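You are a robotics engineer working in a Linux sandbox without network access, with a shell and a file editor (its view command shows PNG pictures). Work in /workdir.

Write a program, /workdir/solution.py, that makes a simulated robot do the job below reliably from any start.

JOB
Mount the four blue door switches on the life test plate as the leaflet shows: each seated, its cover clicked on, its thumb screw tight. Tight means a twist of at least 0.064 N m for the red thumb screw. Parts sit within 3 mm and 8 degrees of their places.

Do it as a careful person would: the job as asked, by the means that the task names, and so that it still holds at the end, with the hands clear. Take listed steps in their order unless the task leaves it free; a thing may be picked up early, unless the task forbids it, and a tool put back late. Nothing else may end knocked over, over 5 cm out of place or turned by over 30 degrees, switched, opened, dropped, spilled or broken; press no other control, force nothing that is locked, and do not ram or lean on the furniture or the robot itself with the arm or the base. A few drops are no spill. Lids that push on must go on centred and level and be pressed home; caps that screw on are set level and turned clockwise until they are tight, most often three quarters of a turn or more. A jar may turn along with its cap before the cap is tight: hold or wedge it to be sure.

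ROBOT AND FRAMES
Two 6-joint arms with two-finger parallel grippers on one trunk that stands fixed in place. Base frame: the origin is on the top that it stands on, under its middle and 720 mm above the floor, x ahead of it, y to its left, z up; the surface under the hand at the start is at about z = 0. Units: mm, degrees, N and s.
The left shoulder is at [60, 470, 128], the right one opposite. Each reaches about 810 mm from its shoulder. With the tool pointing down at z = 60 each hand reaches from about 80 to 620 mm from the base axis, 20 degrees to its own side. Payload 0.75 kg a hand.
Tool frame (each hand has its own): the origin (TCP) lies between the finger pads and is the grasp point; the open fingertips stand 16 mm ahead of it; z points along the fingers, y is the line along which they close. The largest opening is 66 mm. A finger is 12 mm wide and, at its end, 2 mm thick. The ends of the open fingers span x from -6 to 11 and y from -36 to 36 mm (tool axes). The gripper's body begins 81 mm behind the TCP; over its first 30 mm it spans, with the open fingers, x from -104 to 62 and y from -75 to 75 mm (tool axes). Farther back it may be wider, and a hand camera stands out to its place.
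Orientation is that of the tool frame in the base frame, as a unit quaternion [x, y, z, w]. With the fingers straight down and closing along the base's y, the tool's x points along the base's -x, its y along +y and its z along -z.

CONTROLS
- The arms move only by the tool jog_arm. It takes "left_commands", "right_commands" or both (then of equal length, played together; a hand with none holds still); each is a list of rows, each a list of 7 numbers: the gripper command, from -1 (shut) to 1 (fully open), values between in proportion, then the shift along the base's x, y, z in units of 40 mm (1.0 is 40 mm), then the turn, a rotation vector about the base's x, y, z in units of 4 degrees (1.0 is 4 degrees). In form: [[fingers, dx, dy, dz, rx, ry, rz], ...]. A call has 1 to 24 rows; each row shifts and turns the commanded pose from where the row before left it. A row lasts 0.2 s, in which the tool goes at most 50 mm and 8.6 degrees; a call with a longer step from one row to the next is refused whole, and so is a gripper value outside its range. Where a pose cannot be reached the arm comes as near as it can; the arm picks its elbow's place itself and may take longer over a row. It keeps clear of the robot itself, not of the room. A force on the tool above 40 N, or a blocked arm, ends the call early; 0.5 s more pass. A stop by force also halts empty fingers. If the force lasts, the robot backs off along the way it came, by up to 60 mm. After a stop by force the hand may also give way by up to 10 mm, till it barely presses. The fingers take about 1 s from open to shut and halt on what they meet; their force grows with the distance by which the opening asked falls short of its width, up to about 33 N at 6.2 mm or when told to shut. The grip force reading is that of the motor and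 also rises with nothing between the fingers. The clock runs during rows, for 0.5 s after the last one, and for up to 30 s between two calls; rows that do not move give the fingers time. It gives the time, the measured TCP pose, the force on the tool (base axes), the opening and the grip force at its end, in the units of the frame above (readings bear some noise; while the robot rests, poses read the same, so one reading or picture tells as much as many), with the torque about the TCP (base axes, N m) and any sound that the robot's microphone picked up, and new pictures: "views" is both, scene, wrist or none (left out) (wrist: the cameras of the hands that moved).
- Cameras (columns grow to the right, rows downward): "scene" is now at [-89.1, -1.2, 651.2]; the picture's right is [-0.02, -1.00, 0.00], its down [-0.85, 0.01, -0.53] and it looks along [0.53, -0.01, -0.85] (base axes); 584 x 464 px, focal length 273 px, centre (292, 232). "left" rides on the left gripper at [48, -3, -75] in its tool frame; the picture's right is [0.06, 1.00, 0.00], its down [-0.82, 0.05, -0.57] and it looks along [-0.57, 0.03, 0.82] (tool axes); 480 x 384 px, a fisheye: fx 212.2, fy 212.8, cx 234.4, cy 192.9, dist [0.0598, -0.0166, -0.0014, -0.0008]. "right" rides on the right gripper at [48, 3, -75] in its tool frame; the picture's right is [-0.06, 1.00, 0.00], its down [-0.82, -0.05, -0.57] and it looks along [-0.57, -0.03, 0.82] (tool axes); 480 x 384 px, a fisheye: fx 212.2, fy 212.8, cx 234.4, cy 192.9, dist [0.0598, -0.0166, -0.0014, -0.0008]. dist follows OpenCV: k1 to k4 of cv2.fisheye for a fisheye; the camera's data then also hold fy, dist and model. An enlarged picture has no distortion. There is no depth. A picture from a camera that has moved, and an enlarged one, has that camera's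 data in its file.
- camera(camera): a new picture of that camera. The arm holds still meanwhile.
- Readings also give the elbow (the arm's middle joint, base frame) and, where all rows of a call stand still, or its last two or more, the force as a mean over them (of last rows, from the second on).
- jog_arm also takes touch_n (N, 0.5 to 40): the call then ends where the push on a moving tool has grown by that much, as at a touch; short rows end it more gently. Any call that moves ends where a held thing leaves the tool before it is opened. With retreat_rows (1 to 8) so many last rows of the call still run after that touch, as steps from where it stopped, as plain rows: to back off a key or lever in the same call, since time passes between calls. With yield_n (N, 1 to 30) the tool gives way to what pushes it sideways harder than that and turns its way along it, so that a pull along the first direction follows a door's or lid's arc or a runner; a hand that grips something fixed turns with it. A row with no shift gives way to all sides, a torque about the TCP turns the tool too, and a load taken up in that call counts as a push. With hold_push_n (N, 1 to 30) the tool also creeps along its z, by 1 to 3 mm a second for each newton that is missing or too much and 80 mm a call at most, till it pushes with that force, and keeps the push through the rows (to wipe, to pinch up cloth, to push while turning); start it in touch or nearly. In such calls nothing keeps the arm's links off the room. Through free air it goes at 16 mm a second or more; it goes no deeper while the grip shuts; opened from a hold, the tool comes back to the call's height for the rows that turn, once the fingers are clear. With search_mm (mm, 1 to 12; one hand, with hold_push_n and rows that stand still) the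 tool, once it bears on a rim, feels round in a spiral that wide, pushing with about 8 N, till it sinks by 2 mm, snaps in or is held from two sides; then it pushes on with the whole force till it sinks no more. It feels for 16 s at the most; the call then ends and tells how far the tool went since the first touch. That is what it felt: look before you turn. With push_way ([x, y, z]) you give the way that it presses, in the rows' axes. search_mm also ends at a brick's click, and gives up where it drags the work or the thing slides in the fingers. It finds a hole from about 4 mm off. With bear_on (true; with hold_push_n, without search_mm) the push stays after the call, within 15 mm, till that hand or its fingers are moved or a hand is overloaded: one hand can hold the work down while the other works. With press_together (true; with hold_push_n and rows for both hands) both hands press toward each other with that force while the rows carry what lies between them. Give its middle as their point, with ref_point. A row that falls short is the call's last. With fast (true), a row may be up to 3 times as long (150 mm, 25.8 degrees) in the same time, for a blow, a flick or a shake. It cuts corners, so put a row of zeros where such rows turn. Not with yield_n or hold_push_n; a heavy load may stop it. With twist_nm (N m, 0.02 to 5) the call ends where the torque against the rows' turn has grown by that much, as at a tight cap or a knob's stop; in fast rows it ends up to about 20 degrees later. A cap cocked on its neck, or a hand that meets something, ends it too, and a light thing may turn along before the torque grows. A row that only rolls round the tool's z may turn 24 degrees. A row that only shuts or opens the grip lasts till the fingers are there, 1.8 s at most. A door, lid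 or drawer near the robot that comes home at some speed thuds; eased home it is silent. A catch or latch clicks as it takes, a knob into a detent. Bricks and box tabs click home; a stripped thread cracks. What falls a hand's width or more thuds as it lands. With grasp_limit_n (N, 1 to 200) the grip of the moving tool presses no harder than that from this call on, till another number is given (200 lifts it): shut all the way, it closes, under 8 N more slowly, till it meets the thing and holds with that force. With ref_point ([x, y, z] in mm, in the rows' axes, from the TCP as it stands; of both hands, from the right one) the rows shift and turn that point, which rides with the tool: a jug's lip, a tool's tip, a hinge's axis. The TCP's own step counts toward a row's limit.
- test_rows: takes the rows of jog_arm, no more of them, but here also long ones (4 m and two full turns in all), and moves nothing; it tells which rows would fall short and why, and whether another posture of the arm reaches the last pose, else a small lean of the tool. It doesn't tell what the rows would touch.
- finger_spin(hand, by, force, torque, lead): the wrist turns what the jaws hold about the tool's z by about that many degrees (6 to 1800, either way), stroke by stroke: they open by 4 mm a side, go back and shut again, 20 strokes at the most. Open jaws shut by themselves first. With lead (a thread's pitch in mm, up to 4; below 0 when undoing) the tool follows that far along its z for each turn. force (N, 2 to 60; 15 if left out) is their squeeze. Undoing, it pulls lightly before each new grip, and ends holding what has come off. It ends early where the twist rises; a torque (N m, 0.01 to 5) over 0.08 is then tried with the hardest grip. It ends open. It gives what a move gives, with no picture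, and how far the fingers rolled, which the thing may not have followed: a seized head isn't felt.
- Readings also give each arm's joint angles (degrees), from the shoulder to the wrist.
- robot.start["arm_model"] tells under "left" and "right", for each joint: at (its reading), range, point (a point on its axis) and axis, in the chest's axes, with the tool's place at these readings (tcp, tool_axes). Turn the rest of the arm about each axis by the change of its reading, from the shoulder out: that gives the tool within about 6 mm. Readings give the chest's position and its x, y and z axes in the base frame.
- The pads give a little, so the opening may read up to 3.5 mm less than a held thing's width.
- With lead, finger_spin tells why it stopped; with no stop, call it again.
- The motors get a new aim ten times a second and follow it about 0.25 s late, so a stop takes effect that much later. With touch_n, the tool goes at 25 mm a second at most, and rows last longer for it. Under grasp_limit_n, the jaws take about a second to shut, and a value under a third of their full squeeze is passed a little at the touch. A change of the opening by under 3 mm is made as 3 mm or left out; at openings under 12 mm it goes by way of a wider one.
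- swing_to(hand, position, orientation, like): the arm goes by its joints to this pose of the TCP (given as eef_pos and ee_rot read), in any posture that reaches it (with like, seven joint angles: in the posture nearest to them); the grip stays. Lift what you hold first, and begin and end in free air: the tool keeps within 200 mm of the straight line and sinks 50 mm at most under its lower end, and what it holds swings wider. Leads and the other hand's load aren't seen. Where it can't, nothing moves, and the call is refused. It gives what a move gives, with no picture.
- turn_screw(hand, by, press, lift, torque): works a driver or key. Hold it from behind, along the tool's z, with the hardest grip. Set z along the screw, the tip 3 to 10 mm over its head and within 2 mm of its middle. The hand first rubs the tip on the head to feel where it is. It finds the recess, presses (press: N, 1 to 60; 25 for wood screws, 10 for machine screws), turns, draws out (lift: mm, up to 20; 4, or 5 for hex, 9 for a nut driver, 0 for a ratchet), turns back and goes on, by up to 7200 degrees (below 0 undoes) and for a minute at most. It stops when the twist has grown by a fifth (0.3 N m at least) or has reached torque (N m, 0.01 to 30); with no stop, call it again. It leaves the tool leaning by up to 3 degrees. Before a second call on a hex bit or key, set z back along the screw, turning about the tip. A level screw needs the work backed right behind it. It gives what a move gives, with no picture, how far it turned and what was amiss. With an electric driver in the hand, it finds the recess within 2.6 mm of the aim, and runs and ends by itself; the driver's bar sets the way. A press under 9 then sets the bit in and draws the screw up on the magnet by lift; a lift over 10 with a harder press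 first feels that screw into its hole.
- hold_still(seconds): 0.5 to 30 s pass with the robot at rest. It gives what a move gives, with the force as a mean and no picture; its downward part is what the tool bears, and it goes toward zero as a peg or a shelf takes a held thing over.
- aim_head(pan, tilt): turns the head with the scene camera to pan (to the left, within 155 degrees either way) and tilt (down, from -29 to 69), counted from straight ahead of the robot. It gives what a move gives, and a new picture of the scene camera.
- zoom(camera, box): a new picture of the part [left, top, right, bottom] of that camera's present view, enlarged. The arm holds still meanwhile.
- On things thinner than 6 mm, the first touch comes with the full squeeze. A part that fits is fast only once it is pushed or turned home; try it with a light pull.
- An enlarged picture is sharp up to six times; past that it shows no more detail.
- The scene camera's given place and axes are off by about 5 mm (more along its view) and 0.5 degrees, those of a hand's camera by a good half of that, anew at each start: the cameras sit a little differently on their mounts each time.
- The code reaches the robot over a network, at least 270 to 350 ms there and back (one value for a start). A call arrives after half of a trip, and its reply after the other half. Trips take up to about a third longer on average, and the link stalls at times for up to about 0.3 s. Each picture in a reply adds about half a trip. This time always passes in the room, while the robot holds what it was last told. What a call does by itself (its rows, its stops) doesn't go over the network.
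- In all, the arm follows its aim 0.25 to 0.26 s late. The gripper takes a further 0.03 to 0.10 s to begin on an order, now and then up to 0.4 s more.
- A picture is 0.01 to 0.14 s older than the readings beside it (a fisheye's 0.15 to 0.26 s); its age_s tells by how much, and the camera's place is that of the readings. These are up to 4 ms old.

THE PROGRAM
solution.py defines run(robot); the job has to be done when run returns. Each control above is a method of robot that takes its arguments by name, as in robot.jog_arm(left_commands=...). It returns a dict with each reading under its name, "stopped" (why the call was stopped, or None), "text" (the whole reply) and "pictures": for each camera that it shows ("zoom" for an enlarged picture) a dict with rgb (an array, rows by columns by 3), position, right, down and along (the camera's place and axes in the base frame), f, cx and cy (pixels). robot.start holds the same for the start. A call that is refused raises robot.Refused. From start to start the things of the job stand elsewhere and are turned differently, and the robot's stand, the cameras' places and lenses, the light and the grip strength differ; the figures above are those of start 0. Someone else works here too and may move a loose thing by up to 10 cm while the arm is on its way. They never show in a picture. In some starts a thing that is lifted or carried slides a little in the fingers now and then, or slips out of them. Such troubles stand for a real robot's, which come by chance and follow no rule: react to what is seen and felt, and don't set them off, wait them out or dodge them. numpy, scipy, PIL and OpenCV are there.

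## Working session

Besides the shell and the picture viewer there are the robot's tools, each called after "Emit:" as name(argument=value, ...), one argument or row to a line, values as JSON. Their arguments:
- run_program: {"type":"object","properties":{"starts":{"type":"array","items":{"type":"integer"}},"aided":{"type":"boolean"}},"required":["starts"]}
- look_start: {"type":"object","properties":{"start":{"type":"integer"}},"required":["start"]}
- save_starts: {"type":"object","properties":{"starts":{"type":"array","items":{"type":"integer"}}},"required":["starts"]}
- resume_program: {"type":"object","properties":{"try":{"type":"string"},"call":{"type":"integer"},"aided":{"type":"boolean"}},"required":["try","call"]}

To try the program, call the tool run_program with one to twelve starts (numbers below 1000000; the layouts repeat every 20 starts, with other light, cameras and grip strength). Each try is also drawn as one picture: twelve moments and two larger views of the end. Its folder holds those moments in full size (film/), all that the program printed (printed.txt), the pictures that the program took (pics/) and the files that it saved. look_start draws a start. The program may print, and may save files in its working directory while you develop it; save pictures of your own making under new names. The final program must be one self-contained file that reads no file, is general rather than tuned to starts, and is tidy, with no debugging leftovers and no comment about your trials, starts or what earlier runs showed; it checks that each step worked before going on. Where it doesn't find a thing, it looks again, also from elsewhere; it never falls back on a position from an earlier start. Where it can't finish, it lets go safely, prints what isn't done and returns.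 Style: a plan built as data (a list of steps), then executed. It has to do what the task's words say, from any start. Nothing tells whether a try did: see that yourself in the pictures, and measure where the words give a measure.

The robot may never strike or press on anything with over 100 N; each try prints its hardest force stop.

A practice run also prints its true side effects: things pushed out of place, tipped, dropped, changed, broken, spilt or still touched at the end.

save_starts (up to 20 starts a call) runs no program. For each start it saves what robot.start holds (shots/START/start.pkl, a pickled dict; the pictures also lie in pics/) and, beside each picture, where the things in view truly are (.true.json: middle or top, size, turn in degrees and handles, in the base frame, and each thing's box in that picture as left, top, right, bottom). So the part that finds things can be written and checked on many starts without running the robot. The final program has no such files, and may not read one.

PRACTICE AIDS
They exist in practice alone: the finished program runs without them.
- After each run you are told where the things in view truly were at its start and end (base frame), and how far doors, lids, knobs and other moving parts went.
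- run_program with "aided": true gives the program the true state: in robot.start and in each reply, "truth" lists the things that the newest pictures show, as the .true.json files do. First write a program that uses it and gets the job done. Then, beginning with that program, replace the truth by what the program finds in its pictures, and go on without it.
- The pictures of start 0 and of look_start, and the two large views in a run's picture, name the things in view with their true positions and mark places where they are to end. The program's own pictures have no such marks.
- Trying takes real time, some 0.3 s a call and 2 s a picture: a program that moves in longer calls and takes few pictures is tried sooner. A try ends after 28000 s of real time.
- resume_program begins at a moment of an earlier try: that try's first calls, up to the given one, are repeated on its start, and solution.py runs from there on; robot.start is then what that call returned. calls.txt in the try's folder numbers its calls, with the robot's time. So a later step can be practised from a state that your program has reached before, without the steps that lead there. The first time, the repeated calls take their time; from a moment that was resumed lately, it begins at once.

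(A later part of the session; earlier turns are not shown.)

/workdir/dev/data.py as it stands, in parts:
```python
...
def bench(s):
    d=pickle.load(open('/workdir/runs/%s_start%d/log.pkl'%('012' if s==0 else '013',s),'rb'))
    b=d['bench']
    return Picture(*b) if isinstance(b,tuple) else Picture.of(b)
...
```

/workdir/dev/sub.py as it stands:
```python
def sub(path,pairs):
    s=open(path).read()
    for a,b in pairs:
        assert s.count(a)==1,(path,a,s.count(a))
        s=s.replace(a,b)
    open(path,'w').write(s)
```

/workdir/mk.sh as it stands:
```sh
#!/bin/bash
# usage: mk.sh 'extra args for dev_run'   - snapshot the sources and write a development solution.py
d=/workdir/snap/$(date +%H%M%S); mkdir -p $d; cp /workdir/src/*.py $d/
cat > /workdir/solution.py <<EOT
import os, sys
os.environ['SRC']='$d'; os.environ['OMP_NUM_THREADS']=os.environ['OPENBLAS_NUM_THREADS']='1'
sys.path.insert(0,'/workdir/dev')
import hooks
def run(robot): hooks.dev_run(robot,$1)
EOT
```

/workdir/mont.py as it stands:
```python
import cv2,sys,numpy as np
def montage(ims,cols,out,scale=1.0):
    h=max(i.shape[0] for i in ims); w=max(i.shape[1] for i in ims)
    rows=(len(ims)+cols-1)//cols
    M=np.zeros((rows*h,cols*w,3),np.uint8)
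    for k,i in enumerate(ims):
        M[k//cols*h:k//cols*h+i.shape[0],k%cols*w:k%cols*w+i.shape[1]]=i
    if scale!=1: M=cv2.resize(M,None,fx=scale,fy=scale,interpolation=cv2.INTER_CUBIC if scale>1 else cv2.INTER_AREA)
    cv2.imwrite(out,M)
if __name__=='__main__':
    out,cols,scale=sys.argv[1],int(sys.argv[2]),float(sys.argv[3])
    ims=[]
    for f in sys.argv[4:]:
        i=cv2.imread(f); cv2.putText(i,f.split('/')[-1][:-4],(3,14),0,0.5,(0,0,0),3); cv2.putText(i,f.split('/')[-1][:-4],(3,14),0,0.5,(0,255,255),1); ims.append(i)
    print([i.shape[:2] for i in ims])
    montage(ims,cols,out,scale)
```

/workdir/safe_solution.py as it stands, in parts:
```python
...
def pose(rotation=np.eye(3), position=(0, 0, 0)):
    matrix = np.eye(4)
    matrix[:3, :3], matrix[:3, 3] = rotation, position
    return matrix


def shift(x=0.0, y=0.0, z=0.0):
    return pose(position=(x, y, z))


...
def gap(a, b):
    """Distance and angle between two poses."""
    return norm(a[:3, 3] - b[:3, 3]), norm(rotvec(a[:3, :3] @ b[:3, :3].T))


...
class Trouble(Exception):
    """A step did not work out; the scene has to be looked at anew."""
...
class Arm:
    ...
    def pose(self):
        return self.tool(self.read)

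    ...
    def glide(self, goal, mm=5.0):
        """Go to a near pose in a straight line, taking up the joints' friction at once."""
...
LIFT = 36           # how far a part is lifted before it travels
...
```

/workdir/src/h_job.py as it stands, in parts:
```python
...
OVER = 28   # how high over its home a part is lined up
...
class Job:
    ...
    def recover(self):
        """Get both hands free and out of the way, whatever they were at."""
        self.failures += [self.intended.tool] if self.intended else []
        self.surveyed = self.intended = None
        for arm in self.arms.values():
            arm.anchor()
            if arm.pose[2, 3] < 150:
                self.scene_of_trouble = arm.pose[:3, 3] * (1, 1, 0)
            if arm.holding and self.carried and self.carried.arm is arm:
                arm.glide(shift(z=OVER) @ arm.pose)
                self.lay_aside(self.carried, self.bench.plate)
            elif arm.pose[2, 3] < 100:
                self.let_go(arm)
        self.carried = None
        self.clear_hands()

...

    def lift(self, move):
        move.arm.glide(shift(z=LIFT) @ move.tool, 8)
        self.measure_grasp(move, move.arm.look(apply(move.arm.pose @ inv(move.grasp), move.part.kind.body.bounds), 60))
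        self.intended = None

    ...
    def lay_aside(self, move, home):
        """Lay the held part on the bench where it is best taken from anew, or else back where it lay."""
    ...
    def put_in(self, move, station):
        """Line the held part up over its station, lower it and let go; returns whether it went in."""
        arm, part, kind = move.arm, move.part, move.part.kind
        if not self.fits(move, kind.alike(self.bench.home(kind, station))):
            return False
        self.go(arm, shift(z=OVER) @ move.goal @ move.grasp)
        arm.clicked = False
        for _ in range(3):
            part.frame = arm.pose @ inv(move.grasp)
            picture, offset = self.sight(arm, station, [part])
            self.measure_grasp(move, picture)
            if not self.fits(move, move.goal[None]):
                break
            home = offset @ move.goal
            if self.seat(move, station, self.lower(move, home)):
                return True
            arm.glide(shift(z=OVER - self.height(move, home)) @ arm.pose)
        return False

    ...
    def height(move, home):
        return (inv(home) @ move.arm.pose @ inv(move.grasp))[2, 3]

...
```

```bash
cd /workdir && n=$(grep -n "===== 11" runs/043_start89/dev.txt | head -1 | cut -d: -f1); sed -n "$((n)),$((n+230))p" runs/043_start89/dev.txt | grep -v anchor | cut -c1-170
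```

```text
 369  663.4 ===== 11 click on the cover at FL cpu 33
 369  663.4   choose 1 l co(377,88) p1 o59 t13 q[50 47 56  3 90  7]->S(185,175) t9 c73.4 0.4s
 371  668.9     travel left 3 to [390.6  74.0  67.0] err [-0.0  1.4 -0.3] 5.5s
 372  668.9   inspect co(377,87,8|118) q0.70 (0.70 0.70 0.57) moved [ 0.4 -0.2 -0.7] [-2.8 -0.5 -1.3] 0.1s low -0.7
 372  668.9   choose 1 None 0.4s
 372  668.9   choose 1 None 0.4s
 372  668.9 PUSH at [74.9 34.5  8.4] ('left', array([74.9, -9.5,  3.5]), array([ 74.9, 134.5,   3.5]), 'tilt 0', array([ 53.0,  39.0,  64.0,   1.0,  76.0, 143.0])) 0.1s
 374  675.9     travel left 1 to [377.4  46.7  52.1] err [-0.2  0.3  0.6] 7.0s
 375  677.2       glide z51.5 err [ 0.5 -0.5  0.2] F [-0.4  0.1  1.1] open 4.7
 376  678.9       glide z43.5 err [-0.2  0.4  0.1] F [-0.4 -0.1  2.0] open 4.7
 377  680.6       glide z35.5 err [ 0.4 -1.1  1.7] F [-1.3  0.5  1.3] open 4.7
 378  682.2       glide z27.5 err [-0.7  0.2  0.7] F [ 0.0 -0.4  0.9] open 4.7
 379  683.9       glide z19.5 err [ 1.1 -1.7  2.6] F [-0.5  0.4  0.7] open 4.7
 380  685.5       glide z19.5 err [-0.1 -0.1  0.1] F [ 1.8 -3.0 -0.5] open 4.7
 381  687.2       glide z19.5 err [-0.3  0.7  0.6] F [ 2.4 -3.6 -0.3] open 4.7
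 382  688.7       glide z19.5 err [-0.3 -0.4  0.6] F [ 1.9 -3.2 -1.1] open 4.7
 383  690.4       glide z19.5 err [ 1.3 -0.4  1.0] F [ 3.2 -3.4 -0.4] open 4.3
 384  692.1     said jog_arm ['heard: click']
 384  692.1       glide z19.5 err [4.4 1.1 2.1] F [ 4.8 -3.0 -0.8] open 4.3
 385  693.8       glide z19.5 err [4.1 0.1 2.4] F [ 4.0 -5.0 -1.5] open 4.0
 386  695.5       glide z19.5 err [2.1 0.5 1.3] F [ 3.3 -4.1 -0.9] open 4.3
 387  697.0       glide z19.5 err [ 1.4 -0.9  2.1] F [ 3.9 -4.2  0.3] open 4.3
 388  698.7       glide z19.5 err [ 1.4 -1.3  2.4] F [ 3.6 -3.6 -0.4] open 4.3
 389  700.4       glide z19.5 err [ 1.1 -1.4  2.5] F [ 3.1 -4.4  0.0] open 4.3
 390  702.1       glide z19.5 err [ 1.5 -0.6  3.0] F [ 3.8 -3.2  0.9] open 4.3
 391  703.8       glide z19.5 err [ 1.5 -1.3  2.1] F [ 2.7 -2.9  0.0] open 4.3
 392  705.5       glide z19.5 err [ 1.1 -1.3  2.3] F [ 3.4 -3.0 -0.4] open 4.3
 393  707.2       glide z19.5 err [ 1.1 -1.2  2.1] F [ 3.2 -4.2  1.2] open 4.3
 394  708.9       glide z19.5 err [1.1 0.2 2.3] F [ 2.3 -2.2 -0.5] open 4.7
 395  710.5       glide z19.5 err [-0.0 -0.8  1.0] F [ 0.6 -1.8  0.0] open 4.7
 396  712.2       glide z19.5 err [-0.6 -0.8  0.8] F [ 2.1 -2.5  0.1] open 4.7
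 397  713.9       glide z19.5 err [-1.0 -2.0  1.4] F [ 2.3 -2.8 -1.2] open 4.7
 399  717.6       glide z56.9 err [0.7 0.8 0.4] F [-0.2  0.2 -1.3] open 4.7
 399  717.6 TROUBLE click on the cover at FL : no cover could be taken as it lay
 399  717.6 recover
 401  720.9       glide z102.6 err [ 0.3 -0.3  0.4] F [ 0.3  0.1 -1.0] open 4.7
 405  730.0     travel left 2 to [251.8 474.1 220.5] err [-0.8  0.0 -0.4] 8.0s
 405  730.0 ===== 11 click on the cover at FL cpu 34
 412  730.0 survey 4.9s missing [0, 0, 1] sc(430,205,9|90) sc(353,-78,9|90) sc(209,44,9|89) sc(259,36,10|97) fixtures 9
 412  730.0   suspects cover [(101, 221, 20), (65, 219, 20), (22, 218, 20)]
 414  743.0     travel left 1 to [403.8 272.3  79.1] err [ 0.4 -1.7 -0.9] 13.0s
 415  743.0   seek co(396,272,39|95) q0.43 (0.32 0.34 0.38 0.36 0.27 0.35 0.39 0.36 0.46 0.32 0.36 0.32 0.27 0.35 0.50 0.32 0.38 0.33 0.35 0.36 0.39 0.28 0.41 0.41 0.32 0
 417  748.5     travel left 1 to [367.1 272.4  79.4] err [-0.7  0.4 -0.6] 5.5s
 418  748.5   seek co(349,270,39|95) q0.40 (0.12 0.14 0.33 0.26 0.28 0.26 0.47 0.48 0.32 0.40 0.36 0.42 0.37 0.36 0.37 0.38 0.33 0.41 0.37 0.37 0.41 0.29 0.19 0.37 0.38 0
 420  753.6     travel left 1 to [324.0 271.2  80.1] err [-0.6  0.1  0.1] 5.1s
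 421  753.6   seek co(305,269,39|95) q0.39 (0.09 0.36 0.35 0.27 0.28 0.25 0.47 0.45 0.33 0.35 0.33 0.34 0.39 0.42 0.40 0.25 0.38 0.39 0.40 0.35 0.41 0.43 0.39 0.41 0.37 0
 423  759.1     travel left 1 to [376.5 188.9 120.7] err [-0.2 -0.5  0.7] 5.5s
 424  759.1   look around cover [(329, 83), (513, 414), (329, 138), (515, 280)]
 425  759.1   seek co(311,91,36|104) q0.28 (0.00 0.00 0.00 0.00 0.00 0.00 0.32 0.18 0.43 0.41 0.33 0.40 0.44 0.34 0.35 0.39 0.43 0.38 0.25 0.37 0.00 0.36 0.31 0.34 0.23 0
 426  759.1   seek co(525,422,8|121) q0.27 (0.28 0.24 0.16 0.31 0.14 0.09 0.27 0.27 0.30) moved [12.1  8.9 -1.1]  0.4s low -0.1
 427  759.1   seek co(312,136,38|166) q0.26 (0.29 0.03 0.12 0.07 0.04 0.10 0.07 0.09 0.09 0.40 0.30 0.26 0.26 0.42 0.30 0.31 0.41 0.28 0.47 0.29 0.42 0.28 0.32 0.32 0.31 
 428  759.1   seek co(518,288,9|0) q0.30 (0.29 0.30 0.26 0.24 0.32 0.33 0.31 0.33 0.26) moved [ 3.5  8.7 -0.8]  0.4s low -0.0
 430  772.9     travel left 1 to [349.4 210.9 119.8] err [-0.6  0.9 -0.2] 13.8s
 431  772.9   look around cover [(489, 433), (487, 304)]
 432  772.9   seek co(494,442,8|121) q0.28 (0.28 0.22 0.32 0.10 0.11 0.11 0.24 0.20 0.29) moved [ 6.1  9.9 -1.1]  0.4s low -0.0
 433  772.9   seek co(467,306,9|0) q0.32 (0.32 0.30 0.26 0.30 0.31 0.34 0.30 0.30 0.31) moved [-18.6   1.8  -0.8]  0.4s low -0.0
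 435  778.0     travel left 1 to [311.6 108.3 121.1] err [-1.1  0.1  1.1] 5.1s
 436  778.0   look around cover [(422, 193), (309, -13), (226, 48)]
 437  778.0   seek co(411,189,20|124) q0.37 (0.38 0.31 0.34 0.31 0.32 0.32 0.35 0.33 0.40 0.38 0.42 0.34 0.31 0.34 0.34 0.37 0.39 0.34 0.31 0.38 0.39 0.36 0.31 0.36 0.35 
 438  778.0   seek co(304,13,59|121) q0.30 (0.16 0.11 0.11 0.12 0.03 0.17 0.46 0.00 0.30 0.25 0.30 0.31 0.26 0.26 0.20 0.23 0.24 0.30 0.37 0.28 0.25 0.31 0.25 0.24 0.28 0
 439  778.0   seek co(247,36,5|161) q0.12 (0.02 0.09 0.08 0.09 0.10 0.07 0.13 0.16 0.09 0.08 0.20 0.11 0.17 0.16 0.10 0.10 0.15 0.18 0.15 0.12 0.11 0.21 0.14 0.12 0.13 0.
 441  798.0     travel left 2 to [252.2 474.1 219.7] err [-0.3  0.0 -1.2] 20.0s
 443  803.8     travel right 1 to [346.9  -7.7 121.8] err [-3.1  2.3  1.8] 5.8s
 444  803.8   look around cover [(317, 11), (280, -23), (279, 29), (323, 66)]
 445  803.8   seek co(305,17,18|118) q0.06 (0.00 0.00 0.16 0.33 0.16 0.11 0.07 0.00 0.17 0.22 0.61 0.30 0.36 0.36 0.60 0.22 0.11 0.22 0.16 0.26 0.12 0.62 0.35 0.57 0.42 0
 446  803.8   seek co(282,-28,26|154) q0.24 (0.08 0.09 0.16 0.15 0.18 0.26 0.17 0.24 0.14 0.00 0.06 0.15 0.04 0.35 0.06 0.21 0.10 0.02 0.00 0.00 0.15 0.16 0.28 0.04 0.00 
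 447  803.8   seek co(280,27,32|107) q0.14 (0.18 0.16 0.28 0.21 0.18 0.23 0.16 0.30 0.08 0.15 0.01 0.00 0.12 0.24 0.25 0.00 0.36 0.13 0.14 0.28 0.00 0.18 0.07 0.00 0.02 0
 448  803.8   seek co(304,62,38|124) q0.24 (0.00 0.00 0.19 0.14 0.12 0.15 0.36 0.36 0.28 0.34 0.29 0.32 0.36 0.27 0.30 0.26 0.32 0.32 0.35 0.42 0.33 0.41 0.32 0.32 0.28 0
 450  826.2     travel right 1 to [309.7  -0.6 120.6] err [-3.1  1.2  0.6] 22.4s
 451  826.2   look around cover [(306, 121), (282, -23)]
 452  826.2   seek co(314,129,31|142) q0.08 (0.05 0.00 0.03 0.10 0.08 0.12 0.06 0.00 0.12 0.05 0.19 0.21 0.14 0.14 0.25 0.13 0.18 0.11 0.13 0.17 0.14 0.24 0.00 0.06 0.14 
 453  826.2   seek co(279,-29,18|163) q0.28 (0.08 0.09 0.22 0.16 0.18 0.24 0.35 0.22 0.24 0.26 0.00 0.28 0.26 0.21 0.07 0.22 0.27 0.21 0.23 0.26 0.20 0.20 0.00 0.22 0.04 
 455  842.0     travel right 2 to [ 252.7 -469.1  220.8] err [ 0.3  0.6 -0.4] 15.8s
 457  845.0     travel left 1 to [350.6 399.3 120.0] err [ 0.6 -0.7  0.0] 3.0s
 458  845.0   look around cover [(466, 491)]
 459  845.0   seek co(472,494,10|6) q0.33 (0.32 0.34 0.28 0.32 0.25 0.33 0.27 0.28 0.26) moved [6.8 3.6 0.8]  0.4s low -1.1
 461  850.2     travel left 1 to [145.2 183.5 116.4] err [-0.4  0.4  0.5] 5.2s
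 462  850.2   look around cover [(195, 370), (334, 118)]
 463  850.2   seek co(216,391,9|0) q0.34 (0.34 0.29 0.31 0.33 0.32 0.23 0.27 0.28 0.32) moved [21.6 22.4 -0.9]  0.4s low -0.2
 464  850.2   seek co(290,115,51|45) q0.26 (0.00 0.00 0.00 0.00 0.00 0.00 0.05 0.06 0.25 0.19 0.14 0.05 0.12 0.24 0.21 0.11 0.06 0.06 0.22 0.23 0.28 0.13 0.22 0.20 0.32 0
 466  861.6     travel left 1 to [161.0 -10.2 117.6] err [-0.0 -0.2  1.6] 11.4s
 467  861.6   look around cover [(71, -27), (197, 39), (285, -25), (216, -104)]
 468  861.6   seek co(64,-12,8|121) q0.10 (0.03 0.03 0.14 0.03 0.11 0.03 0.06 0.03 0.03 0.05 0.03 0.01 0.06 0.06 0.04 0.05 0.03 0.10 0.03 0.07 0.02 0.03 0.05 0.04 0.05 0.
 469  861.6   seek co(212,47,22|104) q0.26 (0.08 0.11 0.14 0.13 0.12 0.11 0.13 0.14 0.22 0.23 0.14 0.20 0.17 0.19 0.31 0.18 0.19 0.19 0.20 0.23 0.17 0.21 0.19 0.15 0.19 0
 470  861.6   seek co(267,-16,34|62) q0.31 (0.11 0.00 0.20 0.14 0.29 0.22 0.26 0.31 0.25 0.20 0.27 0.13 0.28 0.33 0.36 0.15 0.14 0.37 0.22 0.11 0.31 0.16 0.35 0.27 0.19 0
 471  861.6   seek co(214,-101,5|161) q0.36 (0.27 0.24 0.34 0.28 0.31 0.27 0.40 0.26 0.34) moved [-2.2  2.3 -4.1]  0.4s low -0.0
 473  878.4     travel left 1 to [149.9 364.7 112.1] err [-0.6  0.3 -0.6] 16.8s
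 474  878.4   look around cover [(63, 143), (74, 184), (364, 346), (329, 430)]
 475  878.4   seek co(66,146,9|109) q0.34 (0.21 0.19 0.26 0.38 0.38 0.31 0.19 0.22 0.27) moved [ 2.1  2.0 -1.0]  0.4s low -0.9
 476  878.4   seek co(95,191,9|0) q0.29 (0.23 0.30 0.27 0.28 0.25 0.33 0.15 0.18 0.27) moved [20.1  6.2 -0.8]  0.3s low -0.1
 477  878.4   seek co(397,338,9|111) q0.39 (0.22 0.20 0.43 0.28 0.28 0.14 0.20 0.20 0.27) moved [33.7 -8.2 -0.5]  0.4s low -0.8
 478  878.4   seek co(315,427,5|160) q0.27 (0.20 0.18 0.23 0.22 0.27 0.26 0.31 0.21 0.27) moved [-13.0  -2.5  -4.0]  0.3s low -0.0
 480  887.0     travel left 2 to [253.1 473.9 220.7] err [ 0.5 -0.2 -0.2] 8.6s
 482  891.2     travel right 1 to [ 349.6 -228.4  120.4] err [-0.4  1.6  0.4] 4.2s
 483  891.2   look around cover []
 485  896.4     travel right 1 to [ 129.3 -230.3  119.5] err [-0.7 -0.3 -0.5] 5.2s
 486  896.4   look around cover [(68, -34)]
 487  896.4   seek co(46,-58,10|142) q0.17 (0.09 0.10 0.10 0.06 0.16 0.10 0.10 0.09 0.20 0.24 0.16 0.13 0.12 0.13 0.18 0.13 0.19 0.17 0.22 0.08 0.16 0.13 0.13 0.13 0.11 0
 487  896.4 PUSH at [100.9 220.7  20.0] ('left', array([100.9, 176.7,  20.0]), array([100.9, 248.7,  20.0]), 'tilt 0', array([ 35.0,  17.0,  98.0,   1.0,  64.0, 125.0])) 
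 489  905.4     travel right 2 to [ 253.1 -469.9  221.8] err [ 0.8 -0.2  0.6] 9.0s
 491  910.0     travel left 1 to [403.1 231.8  68.6] err [-0.2 -0.7  0.6] 4.6s
 492  911.2       glide z68.0 err [-0.2 -0.4  0.7] F [-2.5  2.1 -0.7] open 4.7
 493  912.9       glide z60.0 err [-0.4  0.7  0.5] F [1.0 0.3 1.0] open 4.7
 494  914.6       glide z52.0 err [-0.6  0.5  0.4] F [0.0 0.0 1.0] open 4.7
 495  916.3       glide z44.0 err [-0.6  0.3  0.4] F [ 0.8 -0.2  1.9] open 4.7
 496  918.1       glide z36.0 err [-0.3  0.3  0.7] F [ 0.0 -0.3  2.0] open 4.7
 497  919.5       glide z36.0 err [-0.8 -2.2  0.7] F [ 0.8 -2.6 -0.6] open 4.7
 498  921.2       glide z36.0 err [-0.6 -1.1  0.9] F [ 1.7 -2.2 -1.2] open 4.7
 499  922.9       glide z36.0 err [-0.7 -1.5  1.0] F [ 1.9 -2.6  0.6] open 4.7
 500  924.7       glide z36.0 err [-1.3 -1.2  1.1] F [ 2.3 -1.6 -0.3] open 4.7
 501  926.4       glide z36.0 err [-1.3 -2.2  0.8] F [ 3.0 -1.3 -0.8] open 4.7
 502  928.2       glide z36.0 err [-1.6 -0.8  0.9] F [ 2.6 -1.8 -0.4] open 4.7
 503  929.9       glide z36.0 err [-0.8  0.2  0.4] F [ 2.2 -1.5 -0.8] open 4.7
 504  931.4       glide z36.0 err [-0.7 -0.0  0.3] F [ 2.7 -1.8 -0.9] open 4.7
 505  933.1       glide z36.0 err [-0.0  0.5  0.1] F [ 3.1 -2.0  0.1] open 4.7
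 507  936.8       glide z72.3 err [0.1 0.3 0.0] F [ 0.7  0.3 -2.1] open 4.7
 507  936.8 PUSH at [ 65.3 218.7  20.0] ('left', array([ 65.3, 174.7,  20.0]), array([ 65.3, 254.7,  20.0]), 'tilt 0', array([ 38.0,  12.0, 105.0,   1.0,  62.0, 128.0])) 
 509  939.4     travel left 1 to [367.8 228.5  68.6] err [-0.1 -2.1  0.6] 2.6s
 510  940.8       glide z68.0 err [-1.5  0.7 -2.2] F [ 2.3 -2.5 -0.3] open 4.7
 511  942.3       glide z60.0 err [-0.6  0.7 -0.1] F [-0.7  0.3  0.5] open 4.7
 512  943.7       glide z52.0 err [-0.6  0.3  0.4] F [1.1 1.3 0.4] open 4.7
 513  945.4       glide z44.0 err [-0.0  0.1  0.2] F [-0.5 -0.4  1.4] open 4.7
 514  947.1       glide z36.0 err [-0.8  0.3  1.1] F [ 0.3 -0.2  3.9] open 4.7
 515  948.6       glide z36.0 err [-1.2 -1.7  1.2] F [ 1.2 -3.2 -0.1] open 4.7
 516  950.3       glide z36.0 err [-0.9 -1.4  1.5] F [ 2.0 -1.4  0.0] open 4.7
 517  952.0       glide z36.0 err [-0.2 -0.8  1.3] F [ 2.2 -1.6 -0.6] open 4.7
 518  953.6       glide z36.0 err [-0.0 -0.4  1.3] F [ 2.7 -2.0 -0.1] open 4.7
 519  955.3       glide z36.0 err [ 0.1 -2.0  1.4] F [ 1.5 -2.4  1.1] open 4.7
 520  957.0       glide z36.0 err [-0.3 -2.3  1.3] F [ 1.3 -1.9 -0.3] open 4.7
 521  958.7       glide z36.0 err [-0.2  0.2  0.3] F [ 2.5 -1.2  0.2] open 4.7
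 522  960.2       glide z36.0 err [-0.7  0.3 -0.3] F [ 1.9 -2.1  0.0] open 4.7
 523  961.7       glide z36.0 err [-0.5 -0.1 -0.3] F [ 2.0 -1.4 -0.5] open 4.7
 524  963.3       glide z36.0 err [-0.3  0.2 -0.1] F [ 1.8 -1.2 -1.3] open 4.7
 526  967.1       glide z71.9 err [0.0 0.1 1.1] F [ 0.0 -0.1 -1.4] open 4.7
 526  967.1 PUSH at [ 22.2 217.9  20.0] ('left', array([ 22.2, 173.9,  20.0]), array([ 22.2, 245.9,  20.0]), 'tilt 0', array([ 42.0,   7.0, 113.0,   1.0,  60.0, 132.0])) 
 528  969.8     travel left 1 to [324.4 229.1  68.4] err [-0.3 -0.6  0.4] 2.7s
 529  971.1       glide z68.0 err [-1.1  0.2  0.4] F [-2.1  1.5 -1.7] open 4.7
 530  972.8       glide z60.0 err [-0.8  0.0  0.3] F [-0.6 -0.1  0.8] open 4.7
 531  974.5       glide z52.0 err [-0.8  0.2  0.4] F [ 0.5 -0.5  0.3] open 4.7
 532  976.2       glide z44.0 err [-0.1  0.4  0.4] F [1.0 0.8 0.9] open 4.7
 533  977.8       glide z36.0 err [-0.2 -0.1  1.2] F [-0.7  0.3  4.3] open 4.7
 534  979.5       glide z36.0 err [-0.5 -0.8  1.5] F [ 1.1 -1.9 -0.1] open 4.7
 535  981.2       glide z36.0 err [ 0.1 -1.7  1.7] F [ 2.1 -2.1  0.7] open 4.7
 536  982.9       glide z36.0 err [-0.1 -2.2  1.5] F [ 1.1 -2.7  1.4] open 4.7
 537  984.5       glide z36.0 err [-0.0 -2.1  1.8] F [ 1.4 -2.4  0.1] open 4.7
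 538  986.2       glide z36.0 err [-0.9 -1.8  1.7] F [ 1.9 -1.7  0.4] open 4.7
 539  987.9       glide z36.0 err [-0.7 -2.4  1.8] F [ 1.2 -2.7  0.8] open 4.7
 540  989.5       glide z36.0 err [-0.3 -1.9  0.8] F [ 0.7 -2.7 -0.3] open 4.7
 541  991.2       glide z36.0 err [-1.2  0.0  0.2] F [ 1.6 -1.3 -0.2] open 4.7
 542  992.9       glide z36.0 err [-0.3  0.3  0.0] F [ 2.2 -2.3 -0.4] open 4.7
 544  996.7       glide z72.0 err [0.2 0.1 0.1] F [-0.3  0.3 -1.9] open 4.7
 544  996.7 TROUBLE click on the cover at FL : a cover could not be made out as it lay
 544  996.7 recover
 546 1000.1       glide z117.3 err [-0.0  0.7  0.6] F [ 0.2 -0.8 -2.2] open 4.7
 549 1007.7     travel left 2 to [252.9 473.7 220.8] err [ 0.3 -0.4 -0.1] 6.6s
 549 1007.7 ===== 11 click on the cover at FL cpu 114
 556 1007.7 survey 5.7s missing [0, 0, 1] sc(430,205,9|90) sc(353,-78,9|90) sc(209,44,9|89) sc(259,36,10|96) fixtures 9
 556 1007.7   suspects cover [(101, 221, 20), (65, 220, 20), (24, 218, 20), (103, 185, 20)]
 558 1021.5     travel left 1 to [403.3 273.4  80.3] err [-0.1 -0.6  0.3] 13.8s
 559 1021.5   seek co(395,272,39|95) q0.45 (0.34 0.33 0.39 0.32 0.26 0.34 0.37 0.38 0.36 0.32 0.32 0.36 0.34 0.38 0.43 0.36 0.38 0.33 0.19 0.33 0.48 0.34 0.44 0.32 0.27 0
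 561 1027.2     travel left 1 to [367.4 273.5  79.2] err [-0.4  0.2 -0.8] 5.7s
 562 1027.2   seek co(378,271,40|95) q0.42 (0.34 0.05 0.33 0.34 0.26 0.24 0.43 0.26 0.34 0.30 0.34 0.36 0.35 0.39 0.39 0.41 0.45 0.31 0.25 0.30 0.36 0.30 0.26 0.40 0.42 0
 564 1032.8     travel left 1 to [325.6 271.6  79.9] err [-0.5  0.2 -0.1] 5.6s
 565 1032.8   seek co(306,269,39|95) q0.42 (0.36 0.27 0.33 0.26 0.35 0.24 0.36 0.45 0.35 0.37 0.36 0.35 0.40 0.39 0.31 0.43 0.35 0.36 0.29 0.43 0.43 0.28 0.35 0.43 0.38 0
 567 1038.6     travel left 1 to [324.5 301.5 120.8] err [ 0.0 -0.7  0.8] 5.8s
 568 1038.6   look around cover [(438, 390)]
 569 1038.6   seek co(443,395,9|0) q0.31 (0.31 0.31 0.26 0.27 0.31 0.34 0.28 0.31 0.31) moved [ 6.2  5.4 -0.8]  0.4s low -0.1
 571 1042.7     travel left 1 to [348.7 209.1 120.5] err [-1.3 -0.9  0.5] 4.1s
 572 1042.7   look around cover [(487, 435), (486, 301)]
 573 1042.7   seek co(495,439,8|121) q0.30 (0.27 0.29 0.23 0.31 0.34 0.15 0.22 0.16 0.32) moved [ 8.1  5.0 -1.0]  0.4s low 0.0
 574 1042.7   seek co(463,300,9|121) q0.31 (0.22 0.29 0.28 0.27 0.33 0.35 0.29 0.29 0.27) moved [-21.7  -1.1  -0.9]  0.4s low 0.1
 576 1048.3     travel left 1 to [348.5 400.4 119.8] err [-1.5  0.4 -0.2] 5.6s
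 577 1048.3   look around cover [(464, 492)]
 578 1048.3   seek co(453,488,6|160) q0.31 (0.31 0.26 0.30 0.29 0.29 0.32 0.29 0.35 0.31) moved [-9.7 -3.9 -3.9]  0.4s low 0.1
 580 1053.8     travel left 1 to [312.0 107.8 119.8] err [-0.7 -0.4 -0.2] 5.5s
 581 1053.8   look around cover [(425, 194), (309, -14), (225, 49)]
 582 1053.8   seek co(408,190,24|149) q0.38 (0.36 0.33 0.28 0.33 0.34 0.33 0.32 0.36 0.43 0.36 0.38 0.31 0.37 0.33 0.32 0.34 0.33 0.36 0.39 0.44 0.31 0.39 0.33 0.35 0.31 
 583 1053.8   seek co(306,4,49|120) q0.33 (0.22 0.16 0.06 0.16 0.11 0.08 0.35 0.40 0.25 0.26 0.27 0.24 0.27 0.36 0.25 0.20 0.25 0.23 0.25 0.28 0.37 0.22 0.29 0.27 0.31 0.
 584 1053.8   seek co(247,35,25|62) q0.13 (0.04 0.04 0.08 0.10 0.14 0.10 0.16 0.13 0.07 0.18 0.10 0.15 0.07 0.11 0.09 0.17 0.18 0.20 0.13 0.11 0.19 0.15 0.06 0.09 0.15 0.
 586 1072.6     travel left 1 to [144.2 184.3 116.7] err [-1.4  1.2  0.8] 18.8s
 587 1072.6   look around cover [(196, 377)]
 588 1072.6   seek co(219,398,9|0) q0.31 (0.31 0.31 0.34 0.31 0.34 0.34 0.26 0.27 0.31) moved [23.5 21.9 -0.7]  0.4s low 0.0
 590 1078.8     travel left 1 to [149.7 365.3 112.4] err [-0.8  0.9 -0.3] 6.2s
 591 1078.8   look around cover [(66, 137), (364, 348), (76, 180), (330, 430), (23, 250)]
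 592 1078.8   seek co(68,145,9|108) q0.32 (0.15 0.21 0.26 0.35 0.36 0.26 0.26 0.26 0.26) moved [ 2.4  6.9 -0.9]  0.4s low -0.9
 593 1078.8   seek co(397,340,9|111) q0.46 (0.25 0.23 0.50 0.10 0.25 0.15 0.22 0.22 0.27) moved [33.8 -8.1 -0.7]  0.4s low -0.9
 594 1078.8   seek co(70,142,8|121) q0.32 (0.24 0.23 0.24 0.36 0.30 0.35 0.16 0.24 0.28) moved [ -6.0 -38.5  -1.1]  0.4s low -0.0
 595 1078.8   seek co(317,428,5|161) q0.33 (0.22 0.17 0.22 0.18 0.24 0.24 0.37 0.25 0.32) moved [-12.1  -1.8  -4.1]  0.3s low -0.0
 596 1078.8   seek co(20,256,8|113) q0.41 (0.18 0.22 0.23 0.45 0.22 0.45 0.32 0.22 0.21) moved [-3.6  5.5 -1.1]  0.3s low -0.8
```

```bash
cd /workdir && ls runs/043_start89/o04[01]*; python3 mont.py /tmp/m.png 3 1 runs/043_start89/o0372_inspect.jpg runs/043_start89/o0415_seek.jpg runs/043_start89/o0424_around.jpg runs/043_start97/o0106_inspect.jpg runs/043_start97/o0147_seek.jpg runs/043_start97/o0150_inspect.jpg
```

```text
runs/043_start89/o0412_survey.jpg
runs/043_start89/o0415_seek.jpg
runs/043_start89/o0418_seek.jpg
[(480, 480), (480, 480), (480, 480), (480, 480), (480, 480), (480, 480)]
```

View /tmp/m.png

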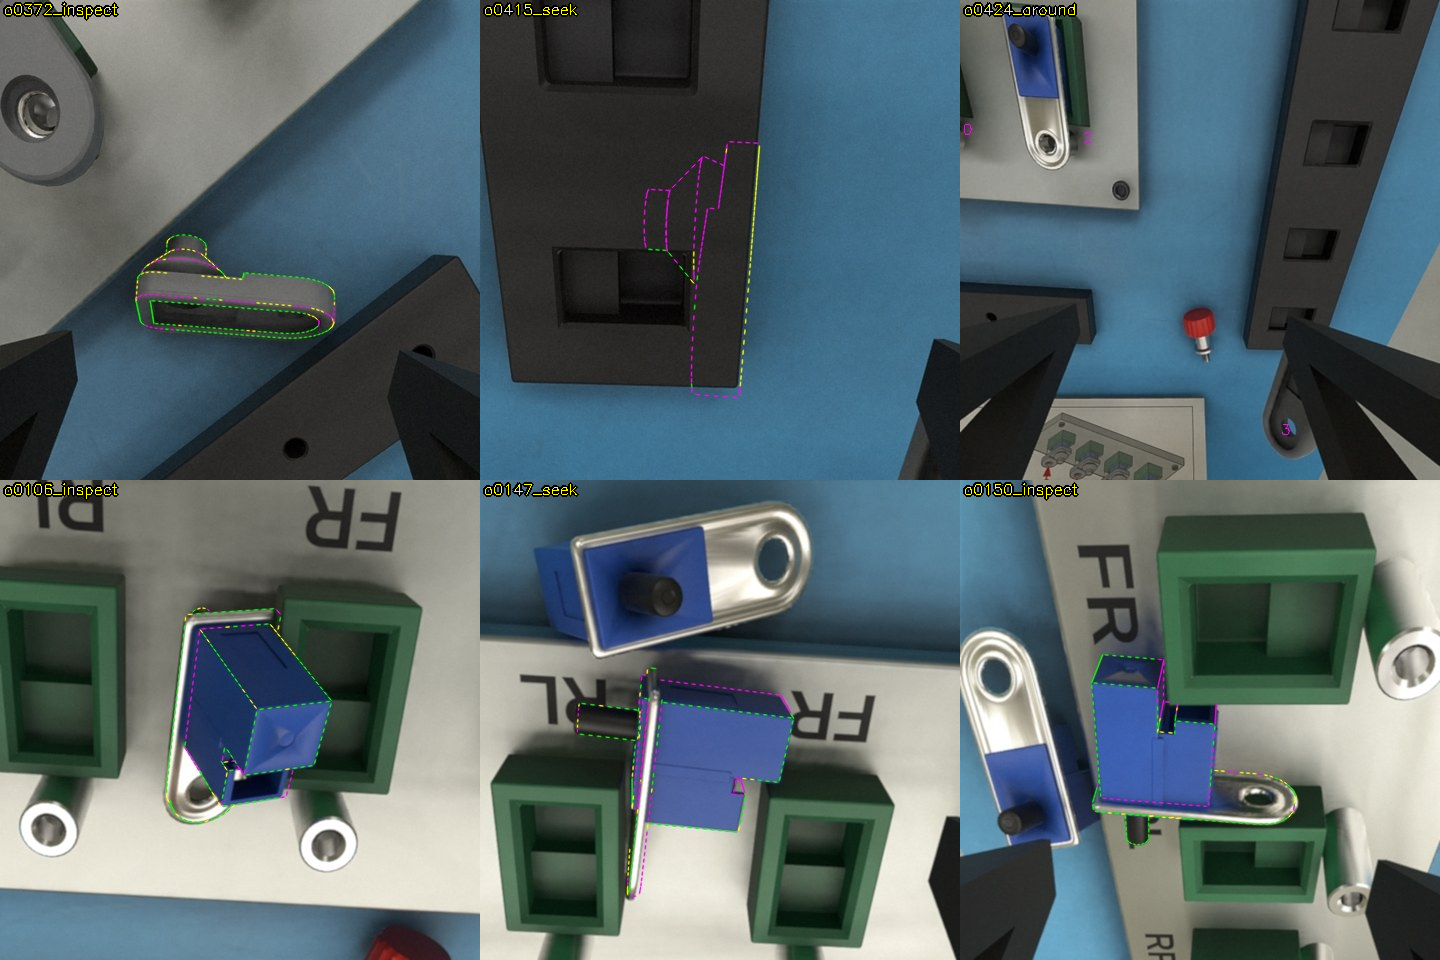

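```bash
cd /workdir && python3 - <<'E'
import sys; sys.path.insert(0,'dev')
from sub import sub
sub('src/h_job.py',[("""                arm.glide(shift(z=OVER) @ arm.pose)
                self.lay_aside(self.carried, self.bench.plate)
            elif arm.pose[2, 3] < 100:
""","""                self.draw_up(shift(z=OVER) @ arm.pose)
                self.lay_aside(self.carried, self.bench.plate)
            elif arm.holding or arm.pose[2, 3] < 100:
"""),
("""    def lift(self, move):
        move.arm.glide(shift(z=LIFT) @ move.tool, 8)
""","""    def draw_up(self, tool):
        \"\"\"Raise the held part; one that does not come along no longer counts as carried, and is let go where it is.\"\"\"
        move, self.carried = self.carried, None
        move.arm.glide(tool, 8)
        if gap(move.arm.pose, tool)[0] > 14:
            raise Trouble(f"the {move.part.kind.name} is caught")
        self.carried = move

    def lift(self, move):
        self.draw_up(shift(z=LIFT) @ move.tool)
"""),
("""            arm.glide(shift(z=OVER - self.height(move, home)) @ arm.pose)
""","""            self.draw_up(shift(z=OVER - self.height(move, home)) @ arm.pose)
""")])
E
n=$(grep -n "stops so far" runs/043_start90/dev.txt | head -1 | cut -d: -f1); sed -n "$((n-16)),$((n+22))p" runs/043_start90/dev.txt | cut -c1-260
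./mk.sh "resume='/workdir/runs/043_start97/ck0137.pkl',steps=5,cap=3200"; ls runs/043_start97/ck*
```

```text
 417  711.3       anchor left moved [-0.2 -0.3  0.2] [ 0.0  0.0 -0.0] F [-6.0 -2.2  8.9] [-0.6 -0.7  1.8]
 417  711.3     push 22 {'search_mm': 3} moved [ 0.5  2.1 -0.0] clicked False
 419  715.2       anchor left moved [ 0.0  0.0 -0.1] [ 0.0 -0.1  0.0] F [-9.9 15.3 28.2] [-0.8  0.1  3.0]
 419  715.2     push 30 {} moved [ 0.0 -1.3 -2.8] clicked False
 420  717.6       glide z82.1 err [ 0.2 -0.4 -0.2] F [-0.3 -0.6 -1.3] open 21.7
 421  717.6   sight q0.50 [-0.0 -0.1  0.2 -0.0 -0.4  0.3] q [59 22 88 -2 62 55]
 421  717.6   in hand open 21.7 q 0.47 0.79 change [ 0.1 -0.4 -3.0] [-9.4  5.3 -0.0] centre [ 2.2 -0.3  7.6] origin moved 4.0 z 71
 422  719.9       glide z70.8 err [0.7 0.8 1.2] F [ 1.9 -3.1 -1.3] open 21.7
 423  721.2       glide z70.8 err [0.5 1.1 1.3] F [-1.0  2.4 -0.6] open 21.7
 424  722.4       glide z70.8 err [ 0.7 -0.2  1.1] F [ 0.2  0.9 -0.3] open 21.7
 425  723.7       glide z70.8 err [ 0.5 -0.1  1.0] F [0.1 1.3 0.5] open 21.7
 426  725.5       glide z62.3 err [0.1 0.9 0.3] F [ 0.8 -0.2  1.0] open 21.7
 427  727.1       glide z56.3 err [0.4 0.4 0.2] F [ 0.0 -0.5  0.8] open 21.7
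 428  728.6       glide z51.3 err [ 0.4 -0.1  3.0] F [0.3 1.0 5.2] open 21.7
 429  729.6       anchor left moved [ 0.2 -0.3  0.1] [-0.1 -0.1  0.0] F [0.3 1.0 5.2] [ 0.4 -1.1  1.2]
 429  729.6   lowered to [ 0.7 -0.4  3.6 -0.4 -0.2 -0.0]
 430  732.5     said jog_arm ['heard: snap', 'stops so far: 1, the hardest at 42 N', 'stopped in row 10 (left hand): the force on the tool passed its limit at 42 N (the readings are from after the stop); the commanded pose is now the measured one']
 431  733.6     said swing_to ['stops so far: 1, the hardest at 42 N']
 431  733.6       anchor left moved [-0.0  0.1  0.1] [-0.0  0.0 -0.0] F [-0.5  1.2  1.6] [ 0.9 -0.8 -1.1]
 431  733.6     push 30 {} moved [-0.5 -0.4 -7.3] clicked True
 432  734.8     said jog_arm ['stops so far: 1, the hardest at 42 N']
 432  734.8       opening 33.7 -> 33.8 moved [ 0.2 -0.6  0.4] F [ 0.7 -0.6 -0.3] grip 0.1
 433  737.1     said jog_arm ['stops so far: 1, the hardest at 42 N']
 433  737.1       glide z91.3 err [-0.2  0.4  0.6] F [ 0.4 -0.1 -1.7] open 33.8
 434  737.1   sight q0.55 [-0.3  0.1  0.8 -0.1  0.7 -0.0] q [59 15 98 -3 53 57]
 434  737.1   check q0.75 [ 0.0 -0.4 -0.2] [ 0.1  0.7 -0.1] 
 434  737.1 ===== 10 click on the cover at FR cpu 40
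 434  737.1   choose 2 r co(177,-108) p0 o39 t9 q[ 70  11 120   6  41 151]->S(210,100) t10 c2.1 0.8s
 435  743.0     said jog_arm ['stops so far: 1, the hardest at 42 N']
 436  744.0     said swing_to ['stops so far: 1, the hardest at 42 N']
 436  744.0       anchor left moved [0.8 0.6 0.2] [ 0.0 -0.2  0.1] F [-1.4  0.5 -0.7] [-2.3  0.6 -1.5]
 436  744.0     travel left 2 to [254.9 464.3 217.0] err [-1.7  0.4 -2.7] 6.9s
 437  747.9     said jog_arm ['stops so far: 1, the hardest at 42 N']
 438  748.9     said swing_to ['stops so far: 1, the hardest at 42 N']
 438  748.9       anchor right moved [ 0.2  0.7 -0.9] [-0.0  0.0 -0.2] F [-0.8 -1.5  0.0] [-0.3 -1.5  0.2]
 438  748.9     travel right 1 to [ 179.5 -123.4   62.9] err [-0.3  1.3  0.3] 4.9s
 439  748.9   inspect co(176,-108,10|0) q0.83 (0.83 0.83 0.77) moved [-0.9  0.2  0.4] [ 0.8 -0.8  0.4] 0.1s low 1.1
 439  748.9   choose 1 r co(176,-108) p0 o39 t9 q[ 70  11 120   6  40 151]->S(210,100) t9 c-0.8 0.2s
 440  751.4     said jog_arm ['stops so far: 1, the hardest at 42 N']
runs/043_start97/ck0000.pkl
runs/043_start97/ck0006.pkl
runs/043_start97/ck0021.pkl
runs/043_start97/ck0041.pkl
runs/043_start97/ck0063.pkl
runs/043_start97/ck0093.pkl
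runs/043_start97/ck0137.pkl
```

Emit:
resume_program(
  try="043_start97",
  call=137,
)

```text
start 97: the program ran to its end; ended at 424 s after 88 calls; force stops 1, the hardest at 46 N; side effects: none; picture: runs/044_start97/film.png
truly, at the start (base frame, mm): blue door switch middle [177.0, 326.0, 8.0], turned 36.0 degrees; blue door switch middle [199.0, 84.0, 14.0], turned 76.0 degrees; blue door switch middle [254.0, 44.0, 8.0], turned 101.0 degrees; blue door switch middle [168.0, 172.0, 11.0], turned 109.0 degrees; grey switch cover middle [295.0, -99.0, 8.0], turned 165.0 degrees; red thumb screw middle [394.0, 248.0, 10.0], turned -135.0 degrees; grey switch cover middle [427.0, -111.0, 8.0], turned -47.0 degrees; red thumb screw middle [478.0, 294.0, 10.0], turned -89.0 degrees; grey switch cover middle [457.0, -261.0, 8.0], turned -85.0 degrees; red thumb screw middle [382.0, 101.0, 10.0], turned -15.0 degrees; grey switch cover middle [252.0, -193.0, 8.0], turned -2.0 degrees; red thumb screw middle [445.0, 170.0, 10.0], turned 77.0 degrees; switch plunger middle [255.0, 41.0, 32.0], slid to 0.0 (shut 0.0, open 8.0); boot tip middle [308.0, -103.0, 18.0], slid to 0.0 (shut 0.0, open 4.0); switch plunger middle [195.0, 70.0, 34.0], slid to 0.0 (shut 0.0, open 8.0); boot tip middle [418.0, -101.0, 18.0], slid to 0.0 (shut 0.0, open 4.0)
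truly, at the end (base frame, mm): blue door switch middle [314.0, -28.0, 28.0], turned 0.0 degrees; blue door switch middle [368.0, -177.0, 8.0], turned 0.0 degrees; blue door switch middle [254.0, 44.0, 8.0], turned 99.0 degrees; blue door switch middle [168.0, 172.0, 11.0], turned 109.0 degrees; grey switch cover middle [295.0, -99.0, 8.0], turned 165.0 degrees; red thumb screw middle [394.0, 248.0, 10.0], turned -135.0 degrees; grey switch cover middle [427.0, -111.0, 8.0], turned -47.0 degrees; red thumb screw middle [478.0, 294.0, 10.0], turned -89.0 degrees; grey switch cover middle [457.0, -261.0, 8.0], turned -85.0 degrees; red thumb screw middle [382.0, 101.0, 10.0], turned -15.0 degrees; grey switch cover middle [252.0, -193.0, 8.0], turned -2.0 degrees; red thumb screw middle [445.0, 170.0, 10.0], turned 77.0 degrees; switch plunger middle [300.0, -28.0, 47.0], slid to 0.0 (shut 0.0, open 8.0); switch plunger middle [255.0, 41.0, 32.0], slid to 0.0 (shut 0.0, open 8.0); boot tip middle [308.0, -103.0, 18.0], slid to 0.0 (shut 0.0, open 4.0); boot tip middle [418.0, -101.0, 18.0], slid to 0.0 (shut 0.0, open 4.0)
truly, parts that move: switch plunger slides from 0 (shut) to 8 (open) mm: 0 at the start, 0 to 2 on the way, 0 at the end; boot tip slides from 0 (shut) to 4 (open) mm: 0 at the start, 0 to 0 on the way, 0 at the end
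seat the switch at RR: the left arm was held up (stopped in row 5 (left hand): the force on the tool passed its limit at 46 N (the readings are from after the stop); the commanded pose is now the measured one)
stopped at 423.7 after 5 steps
```

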